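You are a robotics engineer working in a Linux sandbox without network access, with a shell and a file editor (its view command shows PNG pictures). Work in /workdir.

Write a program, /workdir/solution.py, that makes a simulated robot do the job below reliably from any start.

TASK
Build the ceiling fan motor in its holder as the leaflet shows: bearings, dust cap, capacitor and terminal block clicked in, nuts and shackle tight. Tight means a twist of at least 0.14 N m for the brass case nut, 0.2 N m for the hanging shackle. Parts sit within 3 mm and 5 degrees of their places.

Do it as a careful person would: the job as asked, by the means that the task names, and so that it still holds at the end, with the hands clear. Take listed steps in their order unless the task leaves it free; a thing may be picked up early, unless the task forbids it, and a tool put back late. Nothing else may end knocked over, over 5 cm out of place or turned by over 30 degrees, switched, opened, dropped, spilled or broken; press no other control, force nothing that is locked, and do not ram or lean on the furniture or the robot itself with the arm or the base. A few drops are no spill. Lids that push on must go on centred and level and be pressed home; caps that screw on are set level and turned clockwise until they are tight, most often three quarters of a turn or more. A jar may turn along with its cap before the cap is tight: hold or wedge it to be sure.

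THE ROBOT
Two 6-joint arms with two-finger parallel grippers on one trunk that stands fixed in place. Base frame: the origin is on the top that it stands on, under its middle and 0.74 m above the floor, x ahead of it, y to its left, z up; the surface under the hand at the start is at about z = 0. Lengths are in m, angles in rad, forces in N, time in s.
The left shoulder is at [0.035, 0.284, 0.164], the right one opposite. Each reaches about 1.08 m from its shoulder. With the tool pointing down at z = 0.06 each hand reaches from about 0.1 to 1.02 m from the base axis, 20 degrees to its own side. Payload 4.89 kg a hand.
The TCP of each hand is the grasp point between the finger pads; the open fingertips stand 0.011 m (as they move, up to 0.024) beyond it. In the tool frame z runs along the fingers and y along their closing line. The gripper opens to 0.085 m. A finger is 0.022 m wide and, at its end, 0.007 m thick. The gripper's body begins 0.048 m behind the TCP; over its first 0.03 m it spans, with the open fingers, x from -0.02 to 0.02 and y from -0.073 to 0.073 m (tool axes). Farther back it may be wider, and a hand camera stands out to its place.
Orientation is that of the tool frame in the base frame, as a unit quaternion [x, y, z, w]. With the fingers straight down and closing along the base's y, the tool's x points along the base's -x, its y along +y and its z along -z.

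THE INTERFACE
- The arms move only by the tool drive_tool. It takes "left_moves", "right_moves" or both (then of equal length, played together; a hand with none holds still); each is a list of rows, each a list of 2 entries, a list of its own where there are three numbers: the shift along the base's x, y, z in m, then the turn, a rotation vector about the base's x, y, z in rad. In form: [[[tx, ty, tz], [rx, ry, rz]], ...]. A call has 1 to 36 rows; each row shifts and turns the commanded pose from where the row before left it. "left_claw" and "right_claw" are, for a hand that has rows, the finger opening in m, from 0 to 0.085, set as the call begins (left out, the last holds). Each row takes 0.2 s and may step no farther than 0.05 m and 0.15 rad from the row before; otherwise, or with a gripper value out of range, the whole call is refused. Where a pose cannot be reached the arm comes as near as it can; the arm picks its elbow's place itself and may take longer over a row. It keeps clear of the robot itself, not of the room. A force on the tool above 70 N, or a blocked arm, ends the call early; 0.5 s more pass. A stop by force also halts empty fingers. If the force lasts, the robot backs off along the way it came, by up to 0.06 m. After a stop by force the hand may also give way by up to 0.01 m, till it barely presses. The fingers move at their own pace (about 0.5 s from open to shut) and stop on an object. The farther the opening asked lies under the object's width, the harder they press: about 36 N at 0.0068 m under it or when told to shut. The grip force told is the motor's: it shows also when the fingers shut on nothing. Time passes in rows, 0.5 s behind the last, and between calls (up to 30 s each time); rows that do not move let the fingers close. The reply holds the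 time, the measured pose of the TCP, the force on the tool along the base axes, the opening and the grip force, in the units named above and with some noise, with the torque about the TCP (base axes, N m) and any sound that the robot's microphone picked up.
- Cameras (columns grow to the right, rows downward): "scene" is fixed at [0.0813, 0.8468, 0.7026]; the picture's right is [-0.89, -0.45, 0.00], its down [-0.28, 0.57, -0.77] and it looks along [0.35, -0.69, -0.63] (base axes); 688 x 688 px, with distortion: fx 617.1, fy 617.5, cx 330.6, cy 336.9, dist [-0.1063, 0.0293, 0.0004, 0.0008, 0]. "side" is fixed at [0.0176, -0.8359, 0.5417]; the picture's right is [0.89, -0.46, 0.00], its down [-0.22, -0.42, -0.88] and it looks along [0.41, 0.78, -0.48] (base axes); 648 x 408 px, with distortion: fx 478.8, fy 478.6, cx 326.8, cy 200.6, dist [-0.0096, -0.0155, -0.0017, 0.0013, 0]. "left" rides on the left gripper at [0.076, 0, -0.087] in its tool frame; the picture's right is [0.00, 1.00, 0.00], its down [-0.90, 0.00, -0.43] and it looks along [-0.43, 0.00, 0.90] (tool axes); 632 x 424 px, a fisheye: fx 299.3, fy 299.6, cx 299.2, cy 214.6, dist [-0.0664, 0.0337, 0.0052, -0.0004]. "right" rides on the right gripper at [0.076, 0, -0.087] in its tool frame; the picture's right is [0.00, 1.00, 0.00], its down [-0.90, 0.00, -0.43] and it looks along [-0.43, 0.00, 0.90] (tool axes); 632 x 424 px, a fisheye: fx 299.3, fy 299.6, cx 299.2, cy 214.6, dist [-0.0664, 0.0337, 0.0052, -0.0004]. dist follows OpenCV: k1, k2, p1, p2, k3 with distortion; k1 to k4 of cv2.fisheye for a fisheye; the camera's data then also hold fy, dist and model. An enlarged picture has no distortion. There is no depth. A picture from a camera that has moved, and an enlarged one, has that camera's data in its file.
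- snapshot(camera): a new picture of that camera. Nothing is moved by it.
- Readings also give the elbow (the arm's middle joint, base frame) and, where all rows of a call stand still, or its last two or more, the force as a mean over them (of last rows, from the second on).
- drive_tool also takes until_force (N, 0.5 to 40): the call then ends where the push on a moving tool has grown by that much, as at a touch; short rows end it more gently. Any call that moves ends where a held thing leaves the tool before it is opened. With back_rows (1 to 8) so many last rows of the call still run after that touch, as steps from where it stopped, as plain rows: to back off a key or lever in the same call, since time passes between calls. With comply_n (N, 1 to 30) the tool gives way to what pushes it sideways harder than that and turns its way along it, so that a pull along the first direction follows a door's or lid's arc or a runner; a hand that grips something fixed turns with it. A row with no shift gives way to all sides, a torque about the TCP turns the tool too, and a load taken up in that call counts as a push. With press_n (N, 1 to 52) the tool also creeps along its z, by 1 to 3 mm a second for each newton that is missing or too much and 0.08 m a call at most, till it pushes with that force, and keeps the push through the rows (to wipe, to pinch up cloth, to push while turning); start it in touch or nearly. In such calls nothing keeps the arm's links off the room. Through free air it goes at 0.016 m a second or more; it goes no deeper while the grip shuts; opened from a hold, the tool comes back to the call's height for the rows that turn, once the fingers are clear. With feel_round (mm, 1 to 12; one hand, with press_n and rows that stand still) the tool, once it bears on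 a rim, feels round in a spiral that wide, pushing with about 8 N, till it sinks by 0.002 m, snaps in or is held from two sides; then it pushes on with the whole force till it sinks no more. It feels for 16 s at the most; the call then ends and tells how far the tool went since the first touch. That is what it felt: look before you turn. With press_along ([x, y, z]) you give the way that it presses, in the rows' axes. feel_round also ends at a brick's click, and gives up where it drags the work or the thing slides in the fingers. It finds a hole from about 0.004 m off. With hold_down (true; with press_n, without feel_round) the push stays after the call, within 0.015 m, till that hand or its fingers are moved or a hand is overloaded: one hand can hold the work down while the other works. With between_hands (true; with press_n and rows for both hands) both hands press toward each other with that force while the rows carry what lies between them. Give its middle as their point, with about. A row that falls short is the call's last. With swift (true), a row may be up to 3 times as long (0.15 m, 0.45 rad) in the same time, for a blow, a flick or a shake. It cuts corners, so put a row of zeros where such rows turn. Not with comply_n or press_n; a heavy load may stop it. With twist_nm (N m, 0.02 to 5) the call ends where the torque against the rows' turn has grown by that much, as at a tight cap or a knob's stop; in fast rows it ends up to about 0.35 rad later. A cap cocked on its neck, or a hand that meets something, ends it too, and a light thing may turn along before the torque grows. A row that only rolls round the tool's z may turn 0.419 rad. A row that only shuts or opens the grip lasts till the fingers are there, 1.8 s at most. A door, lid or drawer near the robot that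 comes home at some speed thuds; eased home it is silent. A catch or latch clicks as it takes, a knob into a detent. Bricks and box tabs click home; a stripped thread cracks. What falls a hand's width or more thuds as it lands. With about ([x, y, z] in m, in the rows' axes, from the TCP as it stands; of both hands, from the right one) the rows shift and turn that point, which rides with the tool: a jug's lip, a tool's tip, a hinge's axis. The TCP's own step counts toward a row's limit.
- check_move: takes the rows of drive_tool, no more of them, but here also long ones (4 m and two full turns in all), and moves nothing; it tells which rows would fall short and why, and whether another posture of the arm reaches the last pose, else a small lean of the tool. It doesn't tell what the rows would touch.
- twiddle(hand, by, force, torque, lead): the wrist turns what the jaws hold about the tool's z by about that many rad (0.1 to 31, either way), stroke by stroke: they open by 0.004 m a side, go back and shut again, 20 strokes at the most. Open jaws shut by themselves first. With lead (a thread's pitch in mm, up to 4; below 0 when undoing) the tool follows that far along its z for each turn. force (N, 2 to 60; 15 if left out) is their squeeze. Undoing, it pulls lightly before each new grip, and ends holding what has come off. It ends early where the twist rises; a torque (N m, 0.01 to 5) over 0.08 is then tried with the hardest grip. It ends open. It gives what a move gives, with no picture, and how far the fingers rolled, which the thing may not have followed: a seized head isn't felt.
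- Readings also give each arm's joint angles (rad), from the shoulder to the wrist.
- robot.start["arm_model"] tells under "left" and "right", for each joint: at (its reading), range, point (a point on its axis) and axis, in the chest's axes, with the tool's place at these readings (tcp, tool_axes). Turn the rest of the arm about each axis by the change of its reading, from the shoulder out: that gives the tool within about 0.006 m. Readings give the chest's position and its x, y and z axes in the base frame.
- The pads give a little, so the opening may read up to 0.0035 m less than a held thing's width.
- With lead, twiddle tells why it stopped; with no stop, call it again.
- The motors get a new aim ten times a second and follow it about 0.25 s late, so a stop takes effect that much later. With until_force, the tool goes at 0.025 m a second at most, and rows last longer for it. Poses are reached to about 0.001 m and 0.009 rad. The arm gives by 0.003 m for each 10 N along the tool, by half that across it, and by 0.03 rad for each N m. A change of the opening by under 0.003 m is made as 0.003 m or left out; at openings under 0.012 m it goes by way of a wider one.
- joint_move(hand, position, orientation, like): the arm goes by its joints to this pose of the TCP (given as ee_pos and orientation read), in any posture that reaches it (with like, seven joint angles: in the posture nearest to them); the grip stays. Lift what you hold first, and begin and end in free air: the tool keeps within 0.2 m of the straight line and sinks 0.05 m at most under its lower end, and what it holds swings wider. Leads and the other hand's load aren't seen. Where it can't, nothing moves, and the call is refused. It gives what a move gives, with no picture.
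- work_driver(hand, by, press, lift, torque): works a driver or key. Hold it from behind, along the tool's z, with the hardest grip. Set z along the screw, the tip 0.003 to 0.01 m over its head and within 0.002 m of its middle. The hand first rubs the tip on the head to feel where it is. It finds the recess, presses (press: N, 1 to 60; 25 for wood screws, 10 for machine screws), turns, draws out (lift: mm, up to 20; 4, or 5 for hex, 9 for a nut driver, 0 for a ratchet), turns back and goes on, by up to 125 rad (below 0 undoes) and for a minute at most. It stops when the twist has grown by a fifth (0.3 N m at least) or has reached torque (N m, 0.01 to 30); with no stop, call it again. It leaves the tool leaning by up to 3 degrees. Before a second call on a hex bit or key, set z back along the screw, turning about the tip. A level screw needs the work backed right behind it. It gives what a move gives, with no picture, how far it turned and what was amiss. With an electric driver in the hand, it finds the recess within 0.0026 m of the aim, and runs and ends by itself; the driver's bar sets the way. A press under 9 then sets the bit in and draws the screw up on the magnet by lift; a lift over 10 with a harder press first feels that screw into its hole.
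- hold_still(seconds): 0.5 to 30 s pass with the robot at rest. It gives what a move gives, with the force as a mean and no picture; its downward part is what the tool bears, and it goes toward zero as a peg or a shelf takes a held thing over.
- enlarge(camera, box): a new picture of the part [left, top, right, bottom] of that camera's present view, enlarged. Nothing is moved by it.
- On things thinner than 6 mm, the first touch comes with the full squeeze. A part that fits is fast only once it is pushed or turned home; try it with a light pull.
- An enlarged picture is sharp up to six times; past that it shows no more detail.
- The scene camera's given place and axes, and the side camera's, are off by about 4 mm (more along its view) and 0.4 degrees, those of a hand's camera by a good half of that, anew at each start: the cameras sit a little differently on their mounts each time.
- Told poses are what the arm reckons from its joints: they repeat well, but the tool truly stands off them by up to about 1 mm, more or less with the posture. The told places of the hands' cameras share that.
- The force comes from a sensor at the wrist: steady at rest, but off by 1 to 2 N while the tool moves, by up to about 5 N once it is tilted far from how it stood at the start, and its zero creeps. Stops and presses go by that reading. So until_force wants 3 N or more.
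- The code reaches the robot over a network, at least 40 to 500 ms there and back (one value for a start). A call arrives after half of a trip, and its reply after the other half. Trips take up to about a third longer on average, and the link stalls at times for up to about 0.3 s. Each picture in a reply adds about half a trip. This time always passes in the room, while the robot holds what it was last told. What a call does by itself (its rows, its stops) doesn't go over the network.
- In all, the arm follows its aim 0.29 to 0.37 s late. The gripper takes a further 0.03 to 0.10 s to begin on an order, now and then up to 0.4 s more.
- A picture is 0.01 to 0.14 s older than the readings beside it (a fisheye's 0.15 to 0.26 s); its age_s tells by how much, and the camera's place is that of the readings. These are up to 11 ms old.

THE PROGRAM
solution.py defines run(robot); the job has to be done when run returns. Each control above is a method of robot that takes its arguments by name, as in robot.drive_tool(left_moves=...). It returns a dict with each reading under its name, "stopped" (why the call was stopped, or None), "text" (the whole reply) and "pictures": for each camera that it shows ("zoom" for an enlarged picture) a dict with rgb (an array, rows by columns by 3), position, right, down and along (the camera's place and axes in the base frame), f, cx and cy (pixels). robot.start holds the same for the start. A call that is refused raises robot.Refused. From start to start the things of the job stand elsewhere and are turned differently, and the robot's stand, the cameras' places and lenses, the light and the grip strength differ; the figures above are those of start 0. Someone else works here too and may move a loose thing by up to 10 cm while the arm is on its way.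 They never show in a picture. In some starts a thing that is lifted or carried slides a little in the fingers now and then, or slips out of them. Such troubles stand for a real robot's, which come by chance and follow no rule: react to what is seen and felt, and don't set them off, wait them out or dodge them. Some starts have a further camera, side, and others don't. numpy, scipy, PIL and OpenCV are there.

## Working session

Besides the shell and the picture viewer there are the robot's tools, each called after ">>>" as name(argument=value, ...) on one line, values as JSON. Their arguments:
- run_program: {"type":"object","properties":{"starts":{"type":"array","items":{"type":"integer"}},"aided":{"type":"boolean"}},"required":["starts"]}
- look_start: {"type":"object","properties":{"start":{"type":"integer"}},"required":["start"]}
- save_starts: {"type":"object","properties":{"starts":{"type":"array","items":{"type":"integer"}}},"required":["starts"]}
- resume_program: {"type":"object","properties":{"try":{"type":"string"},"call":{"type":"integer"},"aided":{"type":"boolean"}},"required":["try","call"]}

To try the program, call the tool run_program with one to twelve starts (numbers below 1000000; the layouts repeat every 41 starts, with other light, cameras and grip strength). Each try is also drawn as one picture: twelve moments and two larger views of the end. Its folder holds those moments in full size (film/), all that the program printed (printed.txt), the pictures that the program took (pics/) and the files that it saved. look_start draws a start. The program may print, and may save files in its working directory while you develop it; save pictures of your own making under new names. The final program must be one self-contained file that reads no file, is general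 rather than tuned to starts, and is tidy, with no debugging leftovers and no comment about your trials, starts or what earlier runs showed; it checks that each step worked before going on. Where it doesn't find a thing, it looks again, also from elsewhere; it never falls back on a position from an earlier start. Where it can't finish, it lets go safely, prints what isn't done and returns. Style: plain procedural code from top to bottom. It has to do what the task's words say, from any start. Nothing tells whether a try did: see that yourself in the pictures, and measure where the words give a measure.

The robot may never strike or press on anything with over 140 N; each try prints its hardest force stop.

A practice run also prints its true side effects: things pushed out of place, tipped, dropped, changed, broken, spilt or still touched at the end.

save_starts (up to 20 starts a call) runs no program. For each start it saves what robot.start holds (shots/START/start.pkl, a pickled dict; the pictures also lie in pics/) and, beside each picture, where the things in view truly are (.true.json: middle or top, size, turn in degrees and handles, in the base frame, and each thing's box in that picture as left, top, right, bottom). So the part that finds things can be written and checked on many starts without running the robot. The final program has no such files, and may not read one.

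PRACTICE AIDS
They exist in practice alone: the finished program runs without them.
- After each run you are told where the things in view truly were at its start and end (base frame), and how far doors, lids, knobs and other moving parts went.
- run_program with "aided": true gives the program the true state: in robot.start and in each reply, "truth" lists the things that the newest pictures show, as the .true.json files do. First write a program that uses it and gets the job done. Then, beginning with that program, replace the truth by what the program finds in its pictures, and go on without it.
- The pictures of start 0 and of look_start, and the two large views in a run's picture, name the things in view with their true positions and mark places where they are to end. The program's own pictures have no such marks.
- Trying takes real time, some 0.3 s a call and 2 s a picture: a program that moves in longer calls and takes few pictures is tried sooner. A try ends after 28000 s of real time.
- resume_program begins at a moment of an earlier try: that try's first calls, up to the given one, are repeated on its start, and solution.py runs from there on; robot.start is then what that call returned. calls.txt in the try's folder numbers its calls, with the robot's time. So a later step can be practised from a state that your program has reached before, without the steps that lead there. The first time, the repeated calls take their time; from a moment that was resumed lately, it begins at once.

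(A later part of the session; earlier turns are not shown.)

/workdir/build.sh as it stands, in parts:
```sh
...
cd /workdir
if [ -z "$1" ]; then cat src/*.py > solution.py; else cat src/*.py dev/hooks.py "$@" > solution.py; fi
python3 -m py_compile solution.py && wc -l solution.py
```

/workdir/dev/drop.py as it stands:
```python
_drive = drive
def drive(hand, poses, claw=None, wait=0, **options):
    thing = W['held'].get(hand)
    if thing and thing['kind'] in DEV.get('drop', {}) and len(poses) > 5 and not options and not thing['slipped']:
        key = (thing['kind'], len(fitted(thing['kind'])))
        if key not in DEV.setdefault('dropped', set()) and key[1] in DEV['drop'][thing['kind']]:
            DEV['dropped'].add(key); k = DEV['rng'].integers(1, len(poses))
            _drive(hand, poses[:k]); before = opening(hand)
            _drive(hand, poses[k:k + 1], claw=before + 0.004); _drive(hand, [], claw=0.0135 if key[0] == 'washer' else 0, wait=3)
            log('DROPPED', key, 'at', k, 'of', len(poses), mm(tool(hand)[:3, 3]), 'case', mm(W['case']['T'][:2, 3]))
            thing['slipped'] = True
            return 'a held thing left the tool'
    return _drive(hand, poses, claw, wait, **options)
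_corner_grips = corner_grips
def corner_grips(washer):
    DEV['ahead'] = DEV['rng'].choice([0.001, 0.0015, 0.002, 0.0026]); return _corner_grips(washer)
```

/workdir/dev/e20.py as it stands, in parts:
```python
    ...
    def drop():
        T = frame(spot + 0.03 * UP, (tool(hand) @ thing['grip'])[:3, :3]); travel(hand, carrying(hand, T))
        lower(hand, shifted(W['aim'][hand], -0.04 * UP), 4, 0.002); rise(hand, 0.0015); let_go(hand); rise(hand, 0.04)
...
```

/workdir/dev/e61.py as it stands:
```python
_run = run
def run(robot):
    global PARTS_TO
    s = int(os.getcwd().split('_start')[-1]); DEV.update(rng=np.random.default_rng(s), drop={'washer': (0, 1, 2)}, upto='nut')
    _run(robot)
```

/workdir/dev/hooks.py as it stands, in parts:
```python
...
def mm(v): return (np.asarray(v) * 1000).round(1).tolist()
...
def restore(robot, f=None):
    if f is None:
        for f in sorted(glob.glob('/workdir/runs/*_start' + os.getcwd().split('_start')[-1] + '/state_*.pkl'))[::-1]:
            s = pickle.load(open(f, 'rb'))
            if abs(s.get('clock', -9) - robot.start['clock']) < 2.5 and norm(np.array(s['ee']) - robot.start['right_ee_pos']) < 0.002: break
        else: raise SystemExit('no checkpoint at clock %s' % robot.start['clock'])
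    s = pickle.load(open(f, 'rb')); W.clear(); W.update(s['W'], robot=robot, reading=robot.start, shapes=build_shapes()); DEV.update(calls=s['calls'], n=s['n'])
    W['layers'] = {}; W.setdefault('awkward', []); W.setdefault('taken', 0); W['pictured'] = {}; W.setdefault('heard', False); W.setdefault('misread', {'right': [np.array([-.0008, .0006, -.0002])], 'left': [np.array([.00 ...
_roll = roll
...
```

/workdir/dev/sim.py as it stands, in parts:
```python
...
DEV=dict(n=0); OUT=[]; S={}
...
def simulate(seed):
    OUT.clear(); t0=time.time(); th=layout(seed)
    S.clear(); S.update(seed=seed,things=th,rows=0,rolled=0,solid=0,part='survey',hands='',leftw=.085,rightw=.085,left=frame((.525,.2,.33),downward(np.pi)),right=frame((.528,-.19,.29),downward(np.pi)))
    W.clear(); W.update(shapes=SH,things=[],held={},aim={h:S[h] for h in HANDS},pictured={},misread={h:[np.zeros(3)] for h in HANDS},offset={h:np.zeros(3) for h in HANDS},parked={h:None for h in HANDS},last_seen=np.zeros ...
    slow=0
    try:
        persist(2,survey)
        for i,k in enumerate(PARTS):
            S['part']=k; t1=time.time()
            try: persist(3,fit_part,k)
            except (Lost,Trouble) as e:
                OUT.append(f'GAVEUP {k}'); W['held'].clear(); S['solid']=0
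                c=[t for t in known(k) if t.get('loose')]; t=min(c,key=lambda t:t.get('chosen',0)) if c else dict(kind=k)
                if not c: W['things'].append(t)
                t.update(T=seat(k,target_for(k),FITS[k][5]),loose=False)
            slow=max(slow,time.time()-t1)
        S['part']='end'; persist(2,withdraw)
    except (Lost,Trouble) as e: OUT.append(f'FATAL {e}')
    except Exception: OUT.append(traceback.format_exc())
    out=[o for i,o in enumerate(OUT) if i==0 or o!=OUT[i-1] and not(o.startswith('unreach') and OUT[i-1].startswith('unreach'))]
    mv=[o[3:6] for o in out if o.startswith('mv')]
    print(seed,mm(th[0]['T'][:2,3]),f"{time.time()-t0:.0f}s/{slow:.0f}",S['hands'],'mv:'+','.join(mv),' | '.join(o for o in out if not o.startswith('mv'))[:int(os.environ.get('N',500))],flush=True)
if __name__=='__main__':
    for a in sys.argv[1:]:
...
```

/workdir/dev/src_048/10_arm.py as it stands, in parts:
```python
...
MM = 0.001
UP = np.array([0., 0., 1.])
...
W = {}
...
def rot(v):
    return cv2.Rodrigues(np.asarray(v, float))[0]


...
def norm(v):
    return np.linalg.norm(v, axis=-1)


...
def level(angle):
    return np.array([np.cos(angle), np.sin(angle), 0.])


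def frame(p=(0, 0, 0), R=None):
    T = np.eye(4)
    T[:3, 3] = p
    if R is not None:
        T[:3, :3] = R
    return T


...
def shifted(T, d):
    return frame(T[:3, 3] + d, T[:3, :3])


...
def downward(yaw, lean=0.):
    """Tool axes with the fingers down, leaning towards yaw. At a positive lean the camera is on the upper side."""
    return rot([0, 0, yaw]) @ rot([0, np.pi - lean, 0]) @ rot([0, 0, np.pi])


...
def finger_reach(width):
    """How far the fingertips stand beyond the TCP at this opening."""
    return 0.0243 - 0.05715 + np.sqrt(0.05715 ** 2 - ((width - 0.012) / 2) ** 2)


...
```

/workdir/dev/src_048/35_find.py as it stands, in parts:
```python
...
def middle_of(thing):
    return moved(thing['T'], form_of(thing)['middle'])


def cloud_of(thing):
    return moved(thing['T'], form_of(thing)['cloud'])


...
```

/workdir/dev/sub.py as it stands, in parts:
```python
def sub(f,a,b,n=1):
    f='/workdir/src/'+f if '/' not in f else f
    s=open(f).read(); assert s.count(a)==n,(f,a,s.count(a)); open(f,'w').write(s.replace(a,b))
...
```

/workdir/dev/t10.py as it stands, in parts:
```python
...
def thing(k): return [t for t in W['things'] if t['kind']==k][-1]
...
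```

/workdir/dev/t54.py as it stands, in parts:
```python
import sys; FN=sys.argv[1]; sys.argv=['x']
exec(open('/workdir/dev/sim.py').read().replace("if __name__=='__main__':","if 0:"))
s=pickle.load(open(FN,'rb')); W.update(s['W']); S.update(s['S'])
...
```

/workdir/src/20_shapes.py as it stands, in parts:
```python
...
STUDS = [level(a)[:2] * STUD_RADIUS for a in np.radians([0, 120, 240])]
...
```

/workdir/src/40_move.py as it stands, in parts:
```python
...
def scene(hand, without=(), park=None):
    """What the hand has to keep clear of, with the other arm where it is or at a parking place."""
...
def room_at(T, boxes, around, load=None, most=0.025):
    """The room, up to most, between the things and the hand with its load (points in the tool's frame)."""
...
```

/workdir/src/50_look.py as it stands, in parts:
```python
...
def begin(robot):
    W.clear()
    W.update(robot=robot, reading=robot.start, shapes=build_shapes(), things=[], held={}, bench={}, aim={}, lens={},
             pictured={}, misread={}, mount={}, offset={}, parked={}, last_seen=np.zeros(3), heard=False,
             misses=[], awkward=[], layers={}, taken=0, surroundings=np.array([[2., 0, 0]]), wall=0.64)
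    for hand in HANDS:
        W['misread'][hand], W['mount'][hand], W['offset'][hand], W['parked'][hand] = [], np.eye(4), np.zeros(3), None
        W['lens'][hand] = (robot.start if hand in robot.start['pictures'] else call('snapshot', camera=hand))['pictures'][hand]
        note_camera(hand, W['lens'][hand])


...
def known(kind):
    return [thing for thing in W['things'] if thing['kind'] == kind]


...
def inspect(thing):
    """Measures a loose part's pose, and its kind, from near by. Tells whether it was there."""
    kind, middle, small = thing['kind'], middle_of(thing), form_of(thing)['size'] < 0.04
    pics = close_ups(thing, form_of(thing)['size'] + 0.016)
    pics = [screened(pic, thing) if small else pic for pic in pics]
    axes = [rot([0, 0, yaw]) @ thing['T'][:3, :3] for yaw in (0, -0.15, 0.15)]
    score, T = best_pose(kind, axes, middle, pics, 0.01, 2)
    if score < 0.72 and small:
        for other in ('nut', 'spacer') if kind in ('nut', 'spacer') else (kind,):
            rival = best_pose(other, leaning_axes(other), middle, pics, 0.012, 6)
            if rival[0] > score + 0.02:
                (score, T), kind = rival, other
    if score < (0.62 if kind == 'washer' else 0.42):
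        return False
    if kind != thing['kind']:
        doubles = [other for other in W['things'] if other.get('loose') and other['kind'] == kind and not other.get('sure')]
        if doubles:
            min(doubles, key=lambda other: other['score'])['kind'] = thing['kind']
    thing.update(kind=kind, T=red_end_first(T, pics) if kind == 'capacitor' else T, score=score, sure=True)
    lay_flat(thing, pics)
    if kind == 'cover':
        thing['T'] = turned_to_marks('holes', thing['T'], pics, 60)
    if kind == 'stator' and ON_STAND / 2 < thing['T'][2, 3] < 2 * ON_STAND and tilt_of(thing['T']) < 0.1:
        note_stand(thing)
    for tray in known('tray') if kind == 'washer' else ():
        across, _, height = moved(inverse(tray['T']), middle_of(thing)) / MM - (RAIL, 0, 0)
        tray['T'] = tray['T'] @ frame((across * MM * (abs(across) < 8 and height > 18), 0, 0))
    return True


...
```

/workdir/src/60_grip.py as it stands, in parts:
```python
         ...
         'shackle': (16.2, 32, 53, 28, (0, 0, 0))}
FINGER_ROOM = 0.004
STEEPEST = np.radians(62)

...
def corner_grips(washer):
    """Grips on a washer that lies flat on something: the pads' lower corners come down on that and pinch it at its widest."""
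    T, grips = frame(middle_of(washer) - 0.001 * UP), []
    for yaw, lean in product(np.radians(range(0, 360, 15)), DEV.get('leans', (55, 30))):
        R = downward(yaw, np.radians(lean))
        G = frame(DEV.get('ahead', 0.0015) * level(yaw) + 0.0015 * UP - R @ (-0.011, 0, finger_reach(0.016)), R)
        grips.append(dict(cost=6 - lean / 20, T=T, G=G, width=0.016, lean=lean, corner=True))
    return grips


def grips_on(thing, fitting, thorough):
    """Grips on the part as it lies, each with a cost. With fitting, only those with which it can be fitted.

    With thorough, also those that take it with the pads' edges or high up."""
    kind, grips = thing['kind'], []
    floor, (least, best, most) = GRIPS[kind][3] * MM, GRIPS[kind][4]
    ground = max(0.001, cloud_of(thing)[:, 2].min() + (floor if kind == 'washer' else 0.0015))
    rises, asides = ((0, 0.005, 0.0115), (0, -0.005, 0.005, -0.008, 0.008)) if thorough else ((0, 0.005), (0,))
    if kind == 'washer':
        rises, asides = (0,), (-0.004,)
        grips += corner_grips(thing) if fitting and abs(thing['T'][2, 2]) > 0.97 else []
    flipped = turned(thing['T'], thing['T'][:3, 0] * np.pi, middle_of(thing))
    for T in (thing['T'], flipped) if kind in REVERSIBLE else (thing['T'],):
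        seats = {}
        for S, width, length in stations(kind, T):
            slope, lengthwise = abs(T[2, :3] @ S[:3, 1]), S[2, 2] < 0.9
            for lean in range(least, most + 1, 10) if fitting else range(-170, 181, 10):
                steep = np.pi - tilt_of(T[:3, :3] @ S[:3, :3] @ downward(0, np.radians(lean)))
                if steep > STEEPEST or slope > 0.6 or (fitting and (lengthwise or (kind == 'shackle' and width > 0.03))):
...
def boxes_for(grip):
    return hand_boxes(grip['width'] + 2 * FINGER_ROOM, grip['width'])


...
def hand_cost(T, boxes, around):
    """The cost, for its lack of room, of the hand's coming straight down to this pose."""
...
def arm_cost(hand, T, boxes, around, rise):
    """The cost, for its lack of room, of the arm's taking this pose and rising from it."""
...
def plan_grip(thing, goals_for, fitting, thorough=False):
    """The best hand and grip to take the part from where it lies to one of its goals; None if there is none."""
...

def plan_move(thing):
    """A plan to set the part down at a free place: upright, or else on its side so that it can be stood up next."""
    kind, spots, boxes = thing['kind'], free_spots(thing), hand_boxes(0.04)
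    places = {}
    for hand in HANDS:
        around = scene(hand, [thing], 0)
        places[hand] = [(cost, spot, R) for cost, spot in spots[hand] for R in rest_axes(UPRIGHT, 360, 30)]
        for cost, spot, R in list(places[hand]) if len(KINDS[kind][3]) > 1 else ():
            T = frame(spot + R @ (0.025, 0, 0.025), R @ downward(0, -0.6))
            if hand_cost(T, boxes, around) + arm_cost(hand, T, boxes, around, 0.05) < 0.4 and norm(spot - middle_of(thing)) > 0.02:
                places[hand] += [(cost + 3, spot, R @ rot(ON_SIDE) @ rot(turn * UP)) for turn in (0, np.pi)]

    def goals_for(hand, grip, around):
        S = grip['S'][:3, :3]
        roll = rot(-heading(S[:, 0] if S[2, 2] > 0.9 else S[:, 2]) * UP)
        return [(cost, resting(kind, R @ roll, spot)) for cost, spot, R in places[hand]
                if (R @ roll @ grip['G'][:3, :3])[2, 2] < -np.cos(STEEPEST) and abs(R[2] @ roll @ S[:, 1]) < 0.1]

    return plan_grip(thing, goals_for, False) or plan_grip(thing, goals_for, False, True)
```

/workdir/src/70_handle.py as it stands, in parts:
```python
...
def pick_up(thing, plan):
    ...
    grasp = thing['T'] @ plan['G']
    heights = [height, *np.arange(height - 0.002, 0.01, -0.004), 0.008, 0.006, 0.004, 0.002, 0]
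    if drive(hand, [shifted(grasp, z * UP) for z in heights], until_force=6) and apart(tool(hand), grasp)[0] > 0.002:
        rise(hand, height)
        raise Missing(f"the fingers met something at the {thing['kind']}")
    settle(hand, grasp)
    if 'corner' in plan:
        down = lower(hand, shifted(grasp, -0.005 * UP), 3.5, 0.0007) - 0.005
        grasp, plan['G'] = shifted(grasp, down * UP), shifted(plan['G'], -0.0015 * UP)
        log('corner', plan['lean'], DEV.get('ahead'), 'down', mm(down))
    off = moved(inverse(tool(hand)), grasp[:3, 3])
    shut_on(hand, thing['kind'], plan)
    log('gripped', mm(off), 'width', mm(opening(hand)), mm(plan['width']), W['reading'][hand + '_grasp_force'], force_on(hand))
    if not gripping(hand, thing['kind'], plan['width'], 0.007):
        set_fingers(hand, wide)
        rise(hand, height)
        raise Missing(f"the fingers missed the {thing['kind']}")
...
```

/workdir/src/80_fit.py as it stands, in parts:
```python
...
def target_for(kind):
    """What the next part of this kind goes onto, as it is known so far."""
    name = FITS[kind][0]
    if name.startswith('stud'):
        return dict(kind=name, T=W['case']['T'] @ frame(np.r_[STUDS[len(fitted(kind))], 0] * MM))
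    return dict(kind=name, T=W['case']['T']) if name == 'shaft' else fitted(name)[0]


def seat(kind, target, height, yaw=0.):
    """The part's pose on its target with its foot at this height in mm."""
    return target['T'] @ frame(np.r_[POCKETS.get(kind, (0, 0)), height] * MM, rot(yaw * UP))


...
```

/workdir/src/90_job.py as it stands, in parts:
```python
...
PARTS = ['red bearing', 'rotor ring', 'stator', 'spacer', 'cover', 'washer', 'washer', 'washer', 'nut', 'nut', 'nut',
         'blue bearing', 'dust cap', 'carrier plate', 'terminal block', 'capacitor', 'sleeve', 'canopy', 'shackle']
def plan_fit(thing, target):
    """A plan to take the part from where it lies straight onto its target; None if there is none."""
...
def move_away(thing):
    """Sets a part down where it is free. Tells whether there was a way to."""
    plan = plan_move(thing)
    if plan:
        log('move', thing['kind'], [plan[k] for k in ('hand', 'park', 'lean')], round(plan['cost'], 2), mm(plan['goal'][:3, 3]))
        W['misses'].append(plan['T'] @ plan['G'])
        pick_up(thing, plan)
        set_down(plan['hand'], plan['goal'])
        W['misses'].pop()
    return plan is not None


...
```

```bash
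cd /workdir && cat > dev/t55.py <<'E'
import sys; SEEDS=list(map(int,sys.argv[1:])); sys.argv=['x']
exec(open('/workdir/dev/sim.py').read().replace("if __name__=='__main__':","if 0:"))
PARTS[:]=PARTS[:5]
for seed in SEEDS:
    simulate(seed); rng=np.random.default_rng(seed); c=W['case']['T'][:3,3]; w=known('washer')[0]
    for n in range(14):
        p=c+(rng.uniform(-.15,.155),rng.uniform(-.4,.1),0)
        things=[o for o in W['things'] if o is not w]
        tops=np.vstack([cloud_of(o) for o in things]); near=tops[norm((tops-p)[:,:2])<.008]
        z=near[:,2].max() if len(near) else 0
        w['T']=frame(p+z*UP); t=time.time(); plan=plan_fit(w,target_for('washer'))
        print(mm(p-c+z*UP), plan and (plan['hand'],plan['lean'],round(plan['cost'],1),'corner' in plan), round(time.time()-t,1), 'gap',round(cKDTree(tops[:,:2]).query(p[:2])[0]*1e3))
E
N=100 python3 dev/t55.py 1 6
```

```text
1 [366.2, -24.1] 7s/3 rlrrl mv:red,spa 
[6.1, 75.2, 48.5] None 0.2 gap 1
[-106.0, 74.3, 0.0] None 0.1 gap 14
[-54.9, -188.3, 0.0] ('right', 30, np.float64(5.4), True) 0.2 gap 86
[102.4, -195.4, 19.0] ('right', 30, np.float64(6.1), True) 0.3 gap 2
[17.6, -386.2, 10.5] ('right', 30, np.float64(6.0), True) 0.2 gap 1
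[79.8, -130.9, 0.0] ('right', 30, np.float64(5.6), True) 0.1 gap 13
[-49.4, -5.8, 66.0] ('right', 30, np.float64(5.8), True) 0.2 gap 1
[-57.5, -173.3, 0.0] ('right', 30, np.float64(5.4), True) 0.2 gap 81
[-109.1, -198.4, 0.0] ('right', 30, np.float64(5.4), True) 0.2 gap 84
[-87.9, -268.8, 0.0] ('right', 30, np.float64(5.4), True) 0.2 gap 39
[78.9, -259.8, 12.6] ('right', 30, np.float64(6.1), True) 0.2 gap 0
[-2.0, 90.4, 39.0] None 0.2 gap 2
[143.3, -37.6, 0.0] ('right', 30, np.float64(6.8), True) 0.1 gap 22
[15.1, -261.6, 11.2] ('right', 30, np.float64(5.8), True) 0.2 gap 2
6 [315.2, -119.0] 5s/1 rlrrr mv:red 
[14.1, -228.4, 15.5] ('right', -10, np.float64(4.6), False) 0.1 gap 0
[-37.4, -212.8, 0.0] None 0.1 gap 12
[151.2, -83.6, 0.0] ('right', 30, np.float64(6.5), True) 0.1 gap 53
[55.7, -235.0, 0.0] ('right', 30, np.float64(5.4), True) 0.2 gap 36
[57.4, -338.5, 12.5] ('right', 30, np.float64(6.2), True) 0.2 gap 2
[-134.2, 25.1, 0.0] ('right', 30, np.float64(5.6), True) 0.1 gap 42
[-147.3, 89.4, 0.0] ('right', 30, np.float64(5.4), True) 0.2 gap 47
[102.2, -7.4, 0.0] None 0.1 gap 10
[-135.3, -296.3, 0.0] None 0.1 gap 30
[109.2, -183.8, 19.0] ('right', 30, np.float64(6.2), True) 0.2 gap 2
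[41.4, -338.9, 21.9] ('right', 30, np.float64(5.7), True) 0.2 gap 3
[-93.2, -151.4, 0.0] ('right', 30, np.float64(5.4), True) 0.2 gap 60
[81.6, -130.1, 19.0] ('right', 30, np.float64(6.2), True) 0.2 gap 0
[-117.4, 33.1, 0.0] ('right', 30, np.float64(5.9), True) 0.1 gap 26
```

```bash
cd /workdir && cat > dev/t56.py <<'E'
import sys; sys.argv=['x']
exec(open('/workdir/dev/sim.py').read().replace("if __name__=='__main__':","if 0:"))
PARTS[:]=PARTS[:5]
simulate(1); c=W['case']['T'][:3,3]; w=known('washer')[0]; w['T']=frame(c+(-.055,-.188,0)); ar=scene('right',[w],0); tg=target_for('washer')
for lean in (55,45,40):
  DEV['leans']=(lean,); gs=corner_grips(w)
  print(lean,[ (round(float(hand_cost(g['T']@g['G'],boxes_for(g),ar)),1),round(float(arm_cost('right',g['T']@g['G'],boxes_for(g),ar,.03)),1)) for g in gs[::2]])
  g=gs[0]
  for k in range(3):
    tg=dict(T=W['case']['T']@frame(np.r_[STUDS[k],0]*MM))
    print('  ',STUDS[k],[(round(float(room_at(T,boxes_for(g),ar))*1e3),round(float(arm_cost('right',T,boxes_for(g),ar,.09)),1)) for y in np.radians(range(0,360,30)) for T in [seat('washer',tg,56,y)@g['G']]])
E
N=100 python3 dev/t56.py
```

```text
1 [366.2, -24.1] 7s/3 rlrrl mv:red,spa 
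55 [(0.2, inf), (0.2, inf), (0.2, inf), (0.2, inf), (0.3, 0.0), (0.2, 0.0), (0.8, 0.0), (0.3, 0.0), (inf, inf), (inf, inf), (0.3, 0.0), (0.2, 0.3)]
   [73.  0.] [(-2, 0.8), (-2, inf), (-2, 0.0), (-1, 0.1), (-1, 0.0), (1, inf), (6, inf), (1, inf), (-1, 0.0), (-2, 0.0), (-2, 0.0), (-2, 0.1)]
   [-36.5         63.21985448] [(-2, inf), (-2, 0.9), (-2, 0.8), (-2, 0.0), (-2, 0.8), (-2, 0.0), (-2, 0.0), (-2, 0.0), (-1, 0.0), (1, 0.2), (6, inf), (1, inf)]
   [-36.5        -63.21985448] [(-1, 0.0), (1, inf), (6, inf), (0, 0.6), (-1, 0.0), (-2, 0.0), (-2, 0.0), (-2, 0.0), (-2, 0.8), (-2, 0.0), (-2, 0.0), (-2, 0.7)]
45 [(0.2, inf), (0.2, inf), (0.2, inf), (0.2, inf), (0.2, 0.0), (0.2, 0.0), (0.2, 0.0), (0.2, 0.0), (inf, inf), (inf, inf), (0.2, 0.0), (0.2, 0.4)]
   [73.  0.] [(-2, inf), (-2, inf), (-2, 0.0), (-2, 0.0), (0, 0.0), (0, 0.0), (5, inf), (0, 0.0), (0, 0.0), (-2, 0.0), (-2, 0.0), (-2, 0.4)]
   [-36.5         63.21985448] [(-1, inf), (-2, 0.5), (-2, 0.5), (-2, 0.4), (-2, inf), (-2, 0.4), (-2, 0.0), (-2, 0.0), (-1, 0.0), (0, 0.0), (5, 0.0), (1, 0.0)]
   [-36.5        -63.21985448] [(-1, 0.0), (0, inf), (5, inf), (0, 0.2), (-1, 0.0), (-2, 0.0), (-2, 0.0), (-2, 0.3), (-2, inf), (-2, 0.3), (-2, 0.0), (-1, 0.0)]
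40 [(0.2, inf), (0.2, inf), (0.2, inf), (0.2, inf), (0.2, 0.0), (0.2, 0.0), (0.2, 0.0), (0.2, 0.0), (0.2, 0.3), (0.2, 0.0), (0.2, 0.0), (0.2, 0.4)]
   [73.  0.] [(-2, inf), (-2, inf), (-2, 0.0), (-2, 0.0), (0, 0.0), (0, 0.0), (4, 0.0), (0, 0.0), (-1, 0.0), (-2, 0.0), (-2, 0.0), (-2, inf)]
   [-36.5         63.21985448] [(-1, 0.1), (-2, 0.4), (-2, 0.4), (-2, inf), (-2, inf), (-2, inf), (-2, 0.0), (-2, 0.0), (-1, 0.0), (0, 0.0), (4, 0.0), (0, 0.0)]
   [-36.5        -63.21985448] [(-1, 0.0), (0, inf), (4, inf), (0, 0.1), (-1, 0.0), (-1, 0.0), (-2, 0.0), (-2, inf), (-2, inf), (-2, inf), (-2, 0.0), (-1, 0.0)]
```

```bash
cd /workdir && python3 - <<'E'
exec(open('dev/sub.py').read())
f='src/60_grip.py'
s=open(f).read(); a=s.index('def corner_grips'); b=s.index('def grips_on(')
s=s[:a]+'''def corner_grips(washer):
    """Grips on a washer that lies flat on something: the pads' lower corners come down on that and pinch it at its widest."""
    T, grips = frame(middle_of(washer) - 0.001 * UP), []
    for yaw, lean in product(np.radians(range(0, 360, 15)), (55, 45, 30, 10)):
        R, corner = downward(yaw, np.radians(lean)), (lean - 15) / 30 * MM * level(yaw) + DEV.get('ahead', 0) * level(yaw) + CORNER_ROOM * UP
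        grips.append(dict(cost=6 - lean / 10, T=T, G=frame(corner - R @ (-0.011, 0, finger_reach(0.016)), R), width=0.016,
                          lean=lean, corner=True))
    return grips


'''+s[b:]
open(f,'w').write(s)
sub(f,"FINGER_ROOM = 0.004\n","FINGER_ROOM, CORNER_ROOM = 0.004, 0.0015\n")
sub(f,"corner_grips(thing) if fitting and abs(","corner_grips(thing) if not fitting and abs(")
sub(f,'''def plan_move(thing):
''','''def plan_perch(washer):
    """A plan to set a washer back on the tray's rail, where the pads can reach below it."""
    goals = [(0, frame(spot, rot(np.radians(yaw) * UP))) for spot in W['perches'] for yaw in range(0, 360, 15)
             if all(norm(middle_of(other) - spot) > 0.02 for other in known('washer'))]
    return plan_grip(washer, lambda *_: goals, False)


def plan_move(thing):
''')
sub('src/70_handle.py',"shifted(plan['G'], -0.0015 * UP)","shifted(plan['G'], -CORNER_ROOM * UP)")
sub('src/90_job.py',"    plan = plan_move(thing)\n","    plan = plan_perch(thing) if thing['kind'] == 'washer' else plan_move(thing)\n")
f='src/50_look.py'
sub(f,"misses=[], awkward=[], layers={}","misses=[], awkward=[], perches=[], layers={}")
sub(f,"""        tray['T'] = tray['T'] @ frame((across * MM * (abs(across) < 8 and height > 18), 0, 0))
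""","""        if abs(across) < 8 and 18 < height < 24:
            tray['T'] = tray['T'] @ frame((across * MM, 0, 0))
            W['perches'].append(middle_of(thing) - 0.001 * UP)
""")
sub('dev/sim.py',"awkward=[],","awkward=[],perches=[],")
sub('dev/hooks.py',"W.setdefault('awkward', []);","W.setdefault('awkward', []); W.setdefault('perches', []);")
sub('dev/drop.py',"[0.001, 0.0015, 0.002, 0.0026]","[-0.0004, 0, 0, 0.0005, 0.001]")
sub('dev/t55.py',"w=known('washer')[0]","w=known('washer')[0]; W['perches']=[middle_of(w)-.001*UP]")
sub('dev/t55.py',"plan_fit(w,target_for('washer'))","plan_fit(w,target_for('washer')) or plan_perch(w)")
E
N=100 python3 dev/t55.py 1 6; grep -n "tray\|RAIL" src/20_shapes.py
```

```text
1 [366.2, -24.1] 7s/3 rlrrl mv:red,spa 
[6.1, 75.2, 48.5] ('right', 55, np.float64(2.3), True) 0.3 gap 1
[-106.0, 74.3, 0.0] ('left', 45, np.float64(4.6), True) 0.2 gap 14
[-54.9, -188.3, 0.0] ('right', 55, np.float64(1.2), True) 0.2 gap 86
[102.4, -195.4, 19.0] ('right', 55, np.float64(1.9), True) 0.3 gap 2
[17.6, -386.2, 10.5] ('right', 55, np.float64(1.8), True) 0.3 gap 1
[79.8, -130.9, 0.0] ('right', 30, np.float64(3.9), True) 0.2 gap 13
[-49.4, -5.8, 66.0] ('right', 55, np.float64(1.6), True) 0.2 gap 1
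[-57.5, -173.3, 0.0] ('right', 55, np.float64(1.2), True) 0.2 gap 81
[-109.1, -198.4, 0.0] ('right', 55, np.float64(1.2), True) 0.2 gap 84
[-87.9, -268.8, 0.0] ('right', 55, np.float64(1.2), True) 0.2 gap 39
[78.9, -259.8, 12.6] ('right', 55, np.float64(1.9), True) 0.2 gap 0
[-2.0, 90.4, 39.0] ('right', 55, np.float64(1.8), True) 0.3 gap 2
[143.3, -37.6, 0.0] ('right', 30, np.float64(4.7), True) 0.2 gap 22
[15.1, -261.6, 11.2] ('right', 55, np.float64(1.8), True) 0.3 gap 2
6 [315.2, -119.0] 5s/2 rlrrr mv:red 
[14.1, -228.4, 15.5] ('right', -10, np.float64(4.6), False) 0.1 gap 0
[-37.4, -212.8, 0.0] None 0.2 gap 12
[151.2, -83.6, 0.0] ('right', 45, np.float64(3.7), True) 0.2 gap 53
[55.7, -235.0, 0.0] ('right', 55, np.float64(1.5), True) 0.2 gap 36
[57.4, -338.5, 12.5] ('right', 55, np.float64(1.9), True) 0.3 gap 2
[-134.2, 25.1, 0.0] ('right', 45, np.float64(2.4), True) 0.2 gap 42
[-147.3, 89.4, 0.0] ('right', 30, np.float64(3.7), True) 0.3 gap 47
[102.2, -7.4, 0.0] ('right', 10, np.float64(6.5), True) 0.2 gap 10
[-135.3, -296.3, 0.0] None 0.3 gap 30
[109.2, -183.8, 19.0] ('right', 55, np.float64(2.0), True) 0.3 gap 2
[41.4, -338.9, 21.9] ('right', 55, np.float64(1.4), True) 0.2 gap 3
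[-93.2, -151.4, 0.0] ('right', 55, np.float64(1.3), True) 0.2 gap 60
[81.6, -130.1, 19.0] ('right', 55, np.float64(2.0), True) 0.3 gap 0
[-117.4, 33.1, 0.0] ('right', 45, np.float64(3.0), True) 0.2 gap 26
82:RAIL, WASHER_PITCH = 3.2, 46
113:        'tray': ([brick(-65, 65, -75, 75, 0, 12, 'any'), brick(-0.3, 6.7, -66, 66, 12, 20, 'any')]
```

```bash
cd /workdir && python3 - <<'E'
exec(open('dev/sub.py').read())
sub('src/70_handle.py',"shifted(plan['G'], -CORNER_ROOM * UP)","shifted(plan['G'], down * UP)")
sub('src/60_grip.py',"FINGER_ROOM, CORNER_ROOM = 0.004, 0.0015\n","FINGER_ROOM = 0.004\n")
sub('src/60_grip.py',"+ CORNER_ROOM * UP","+ 0.0015 * UP")
E
./build.sh dev/go.py dev/drop.py dev/e61.py
```

```text
2628 solution.py
```

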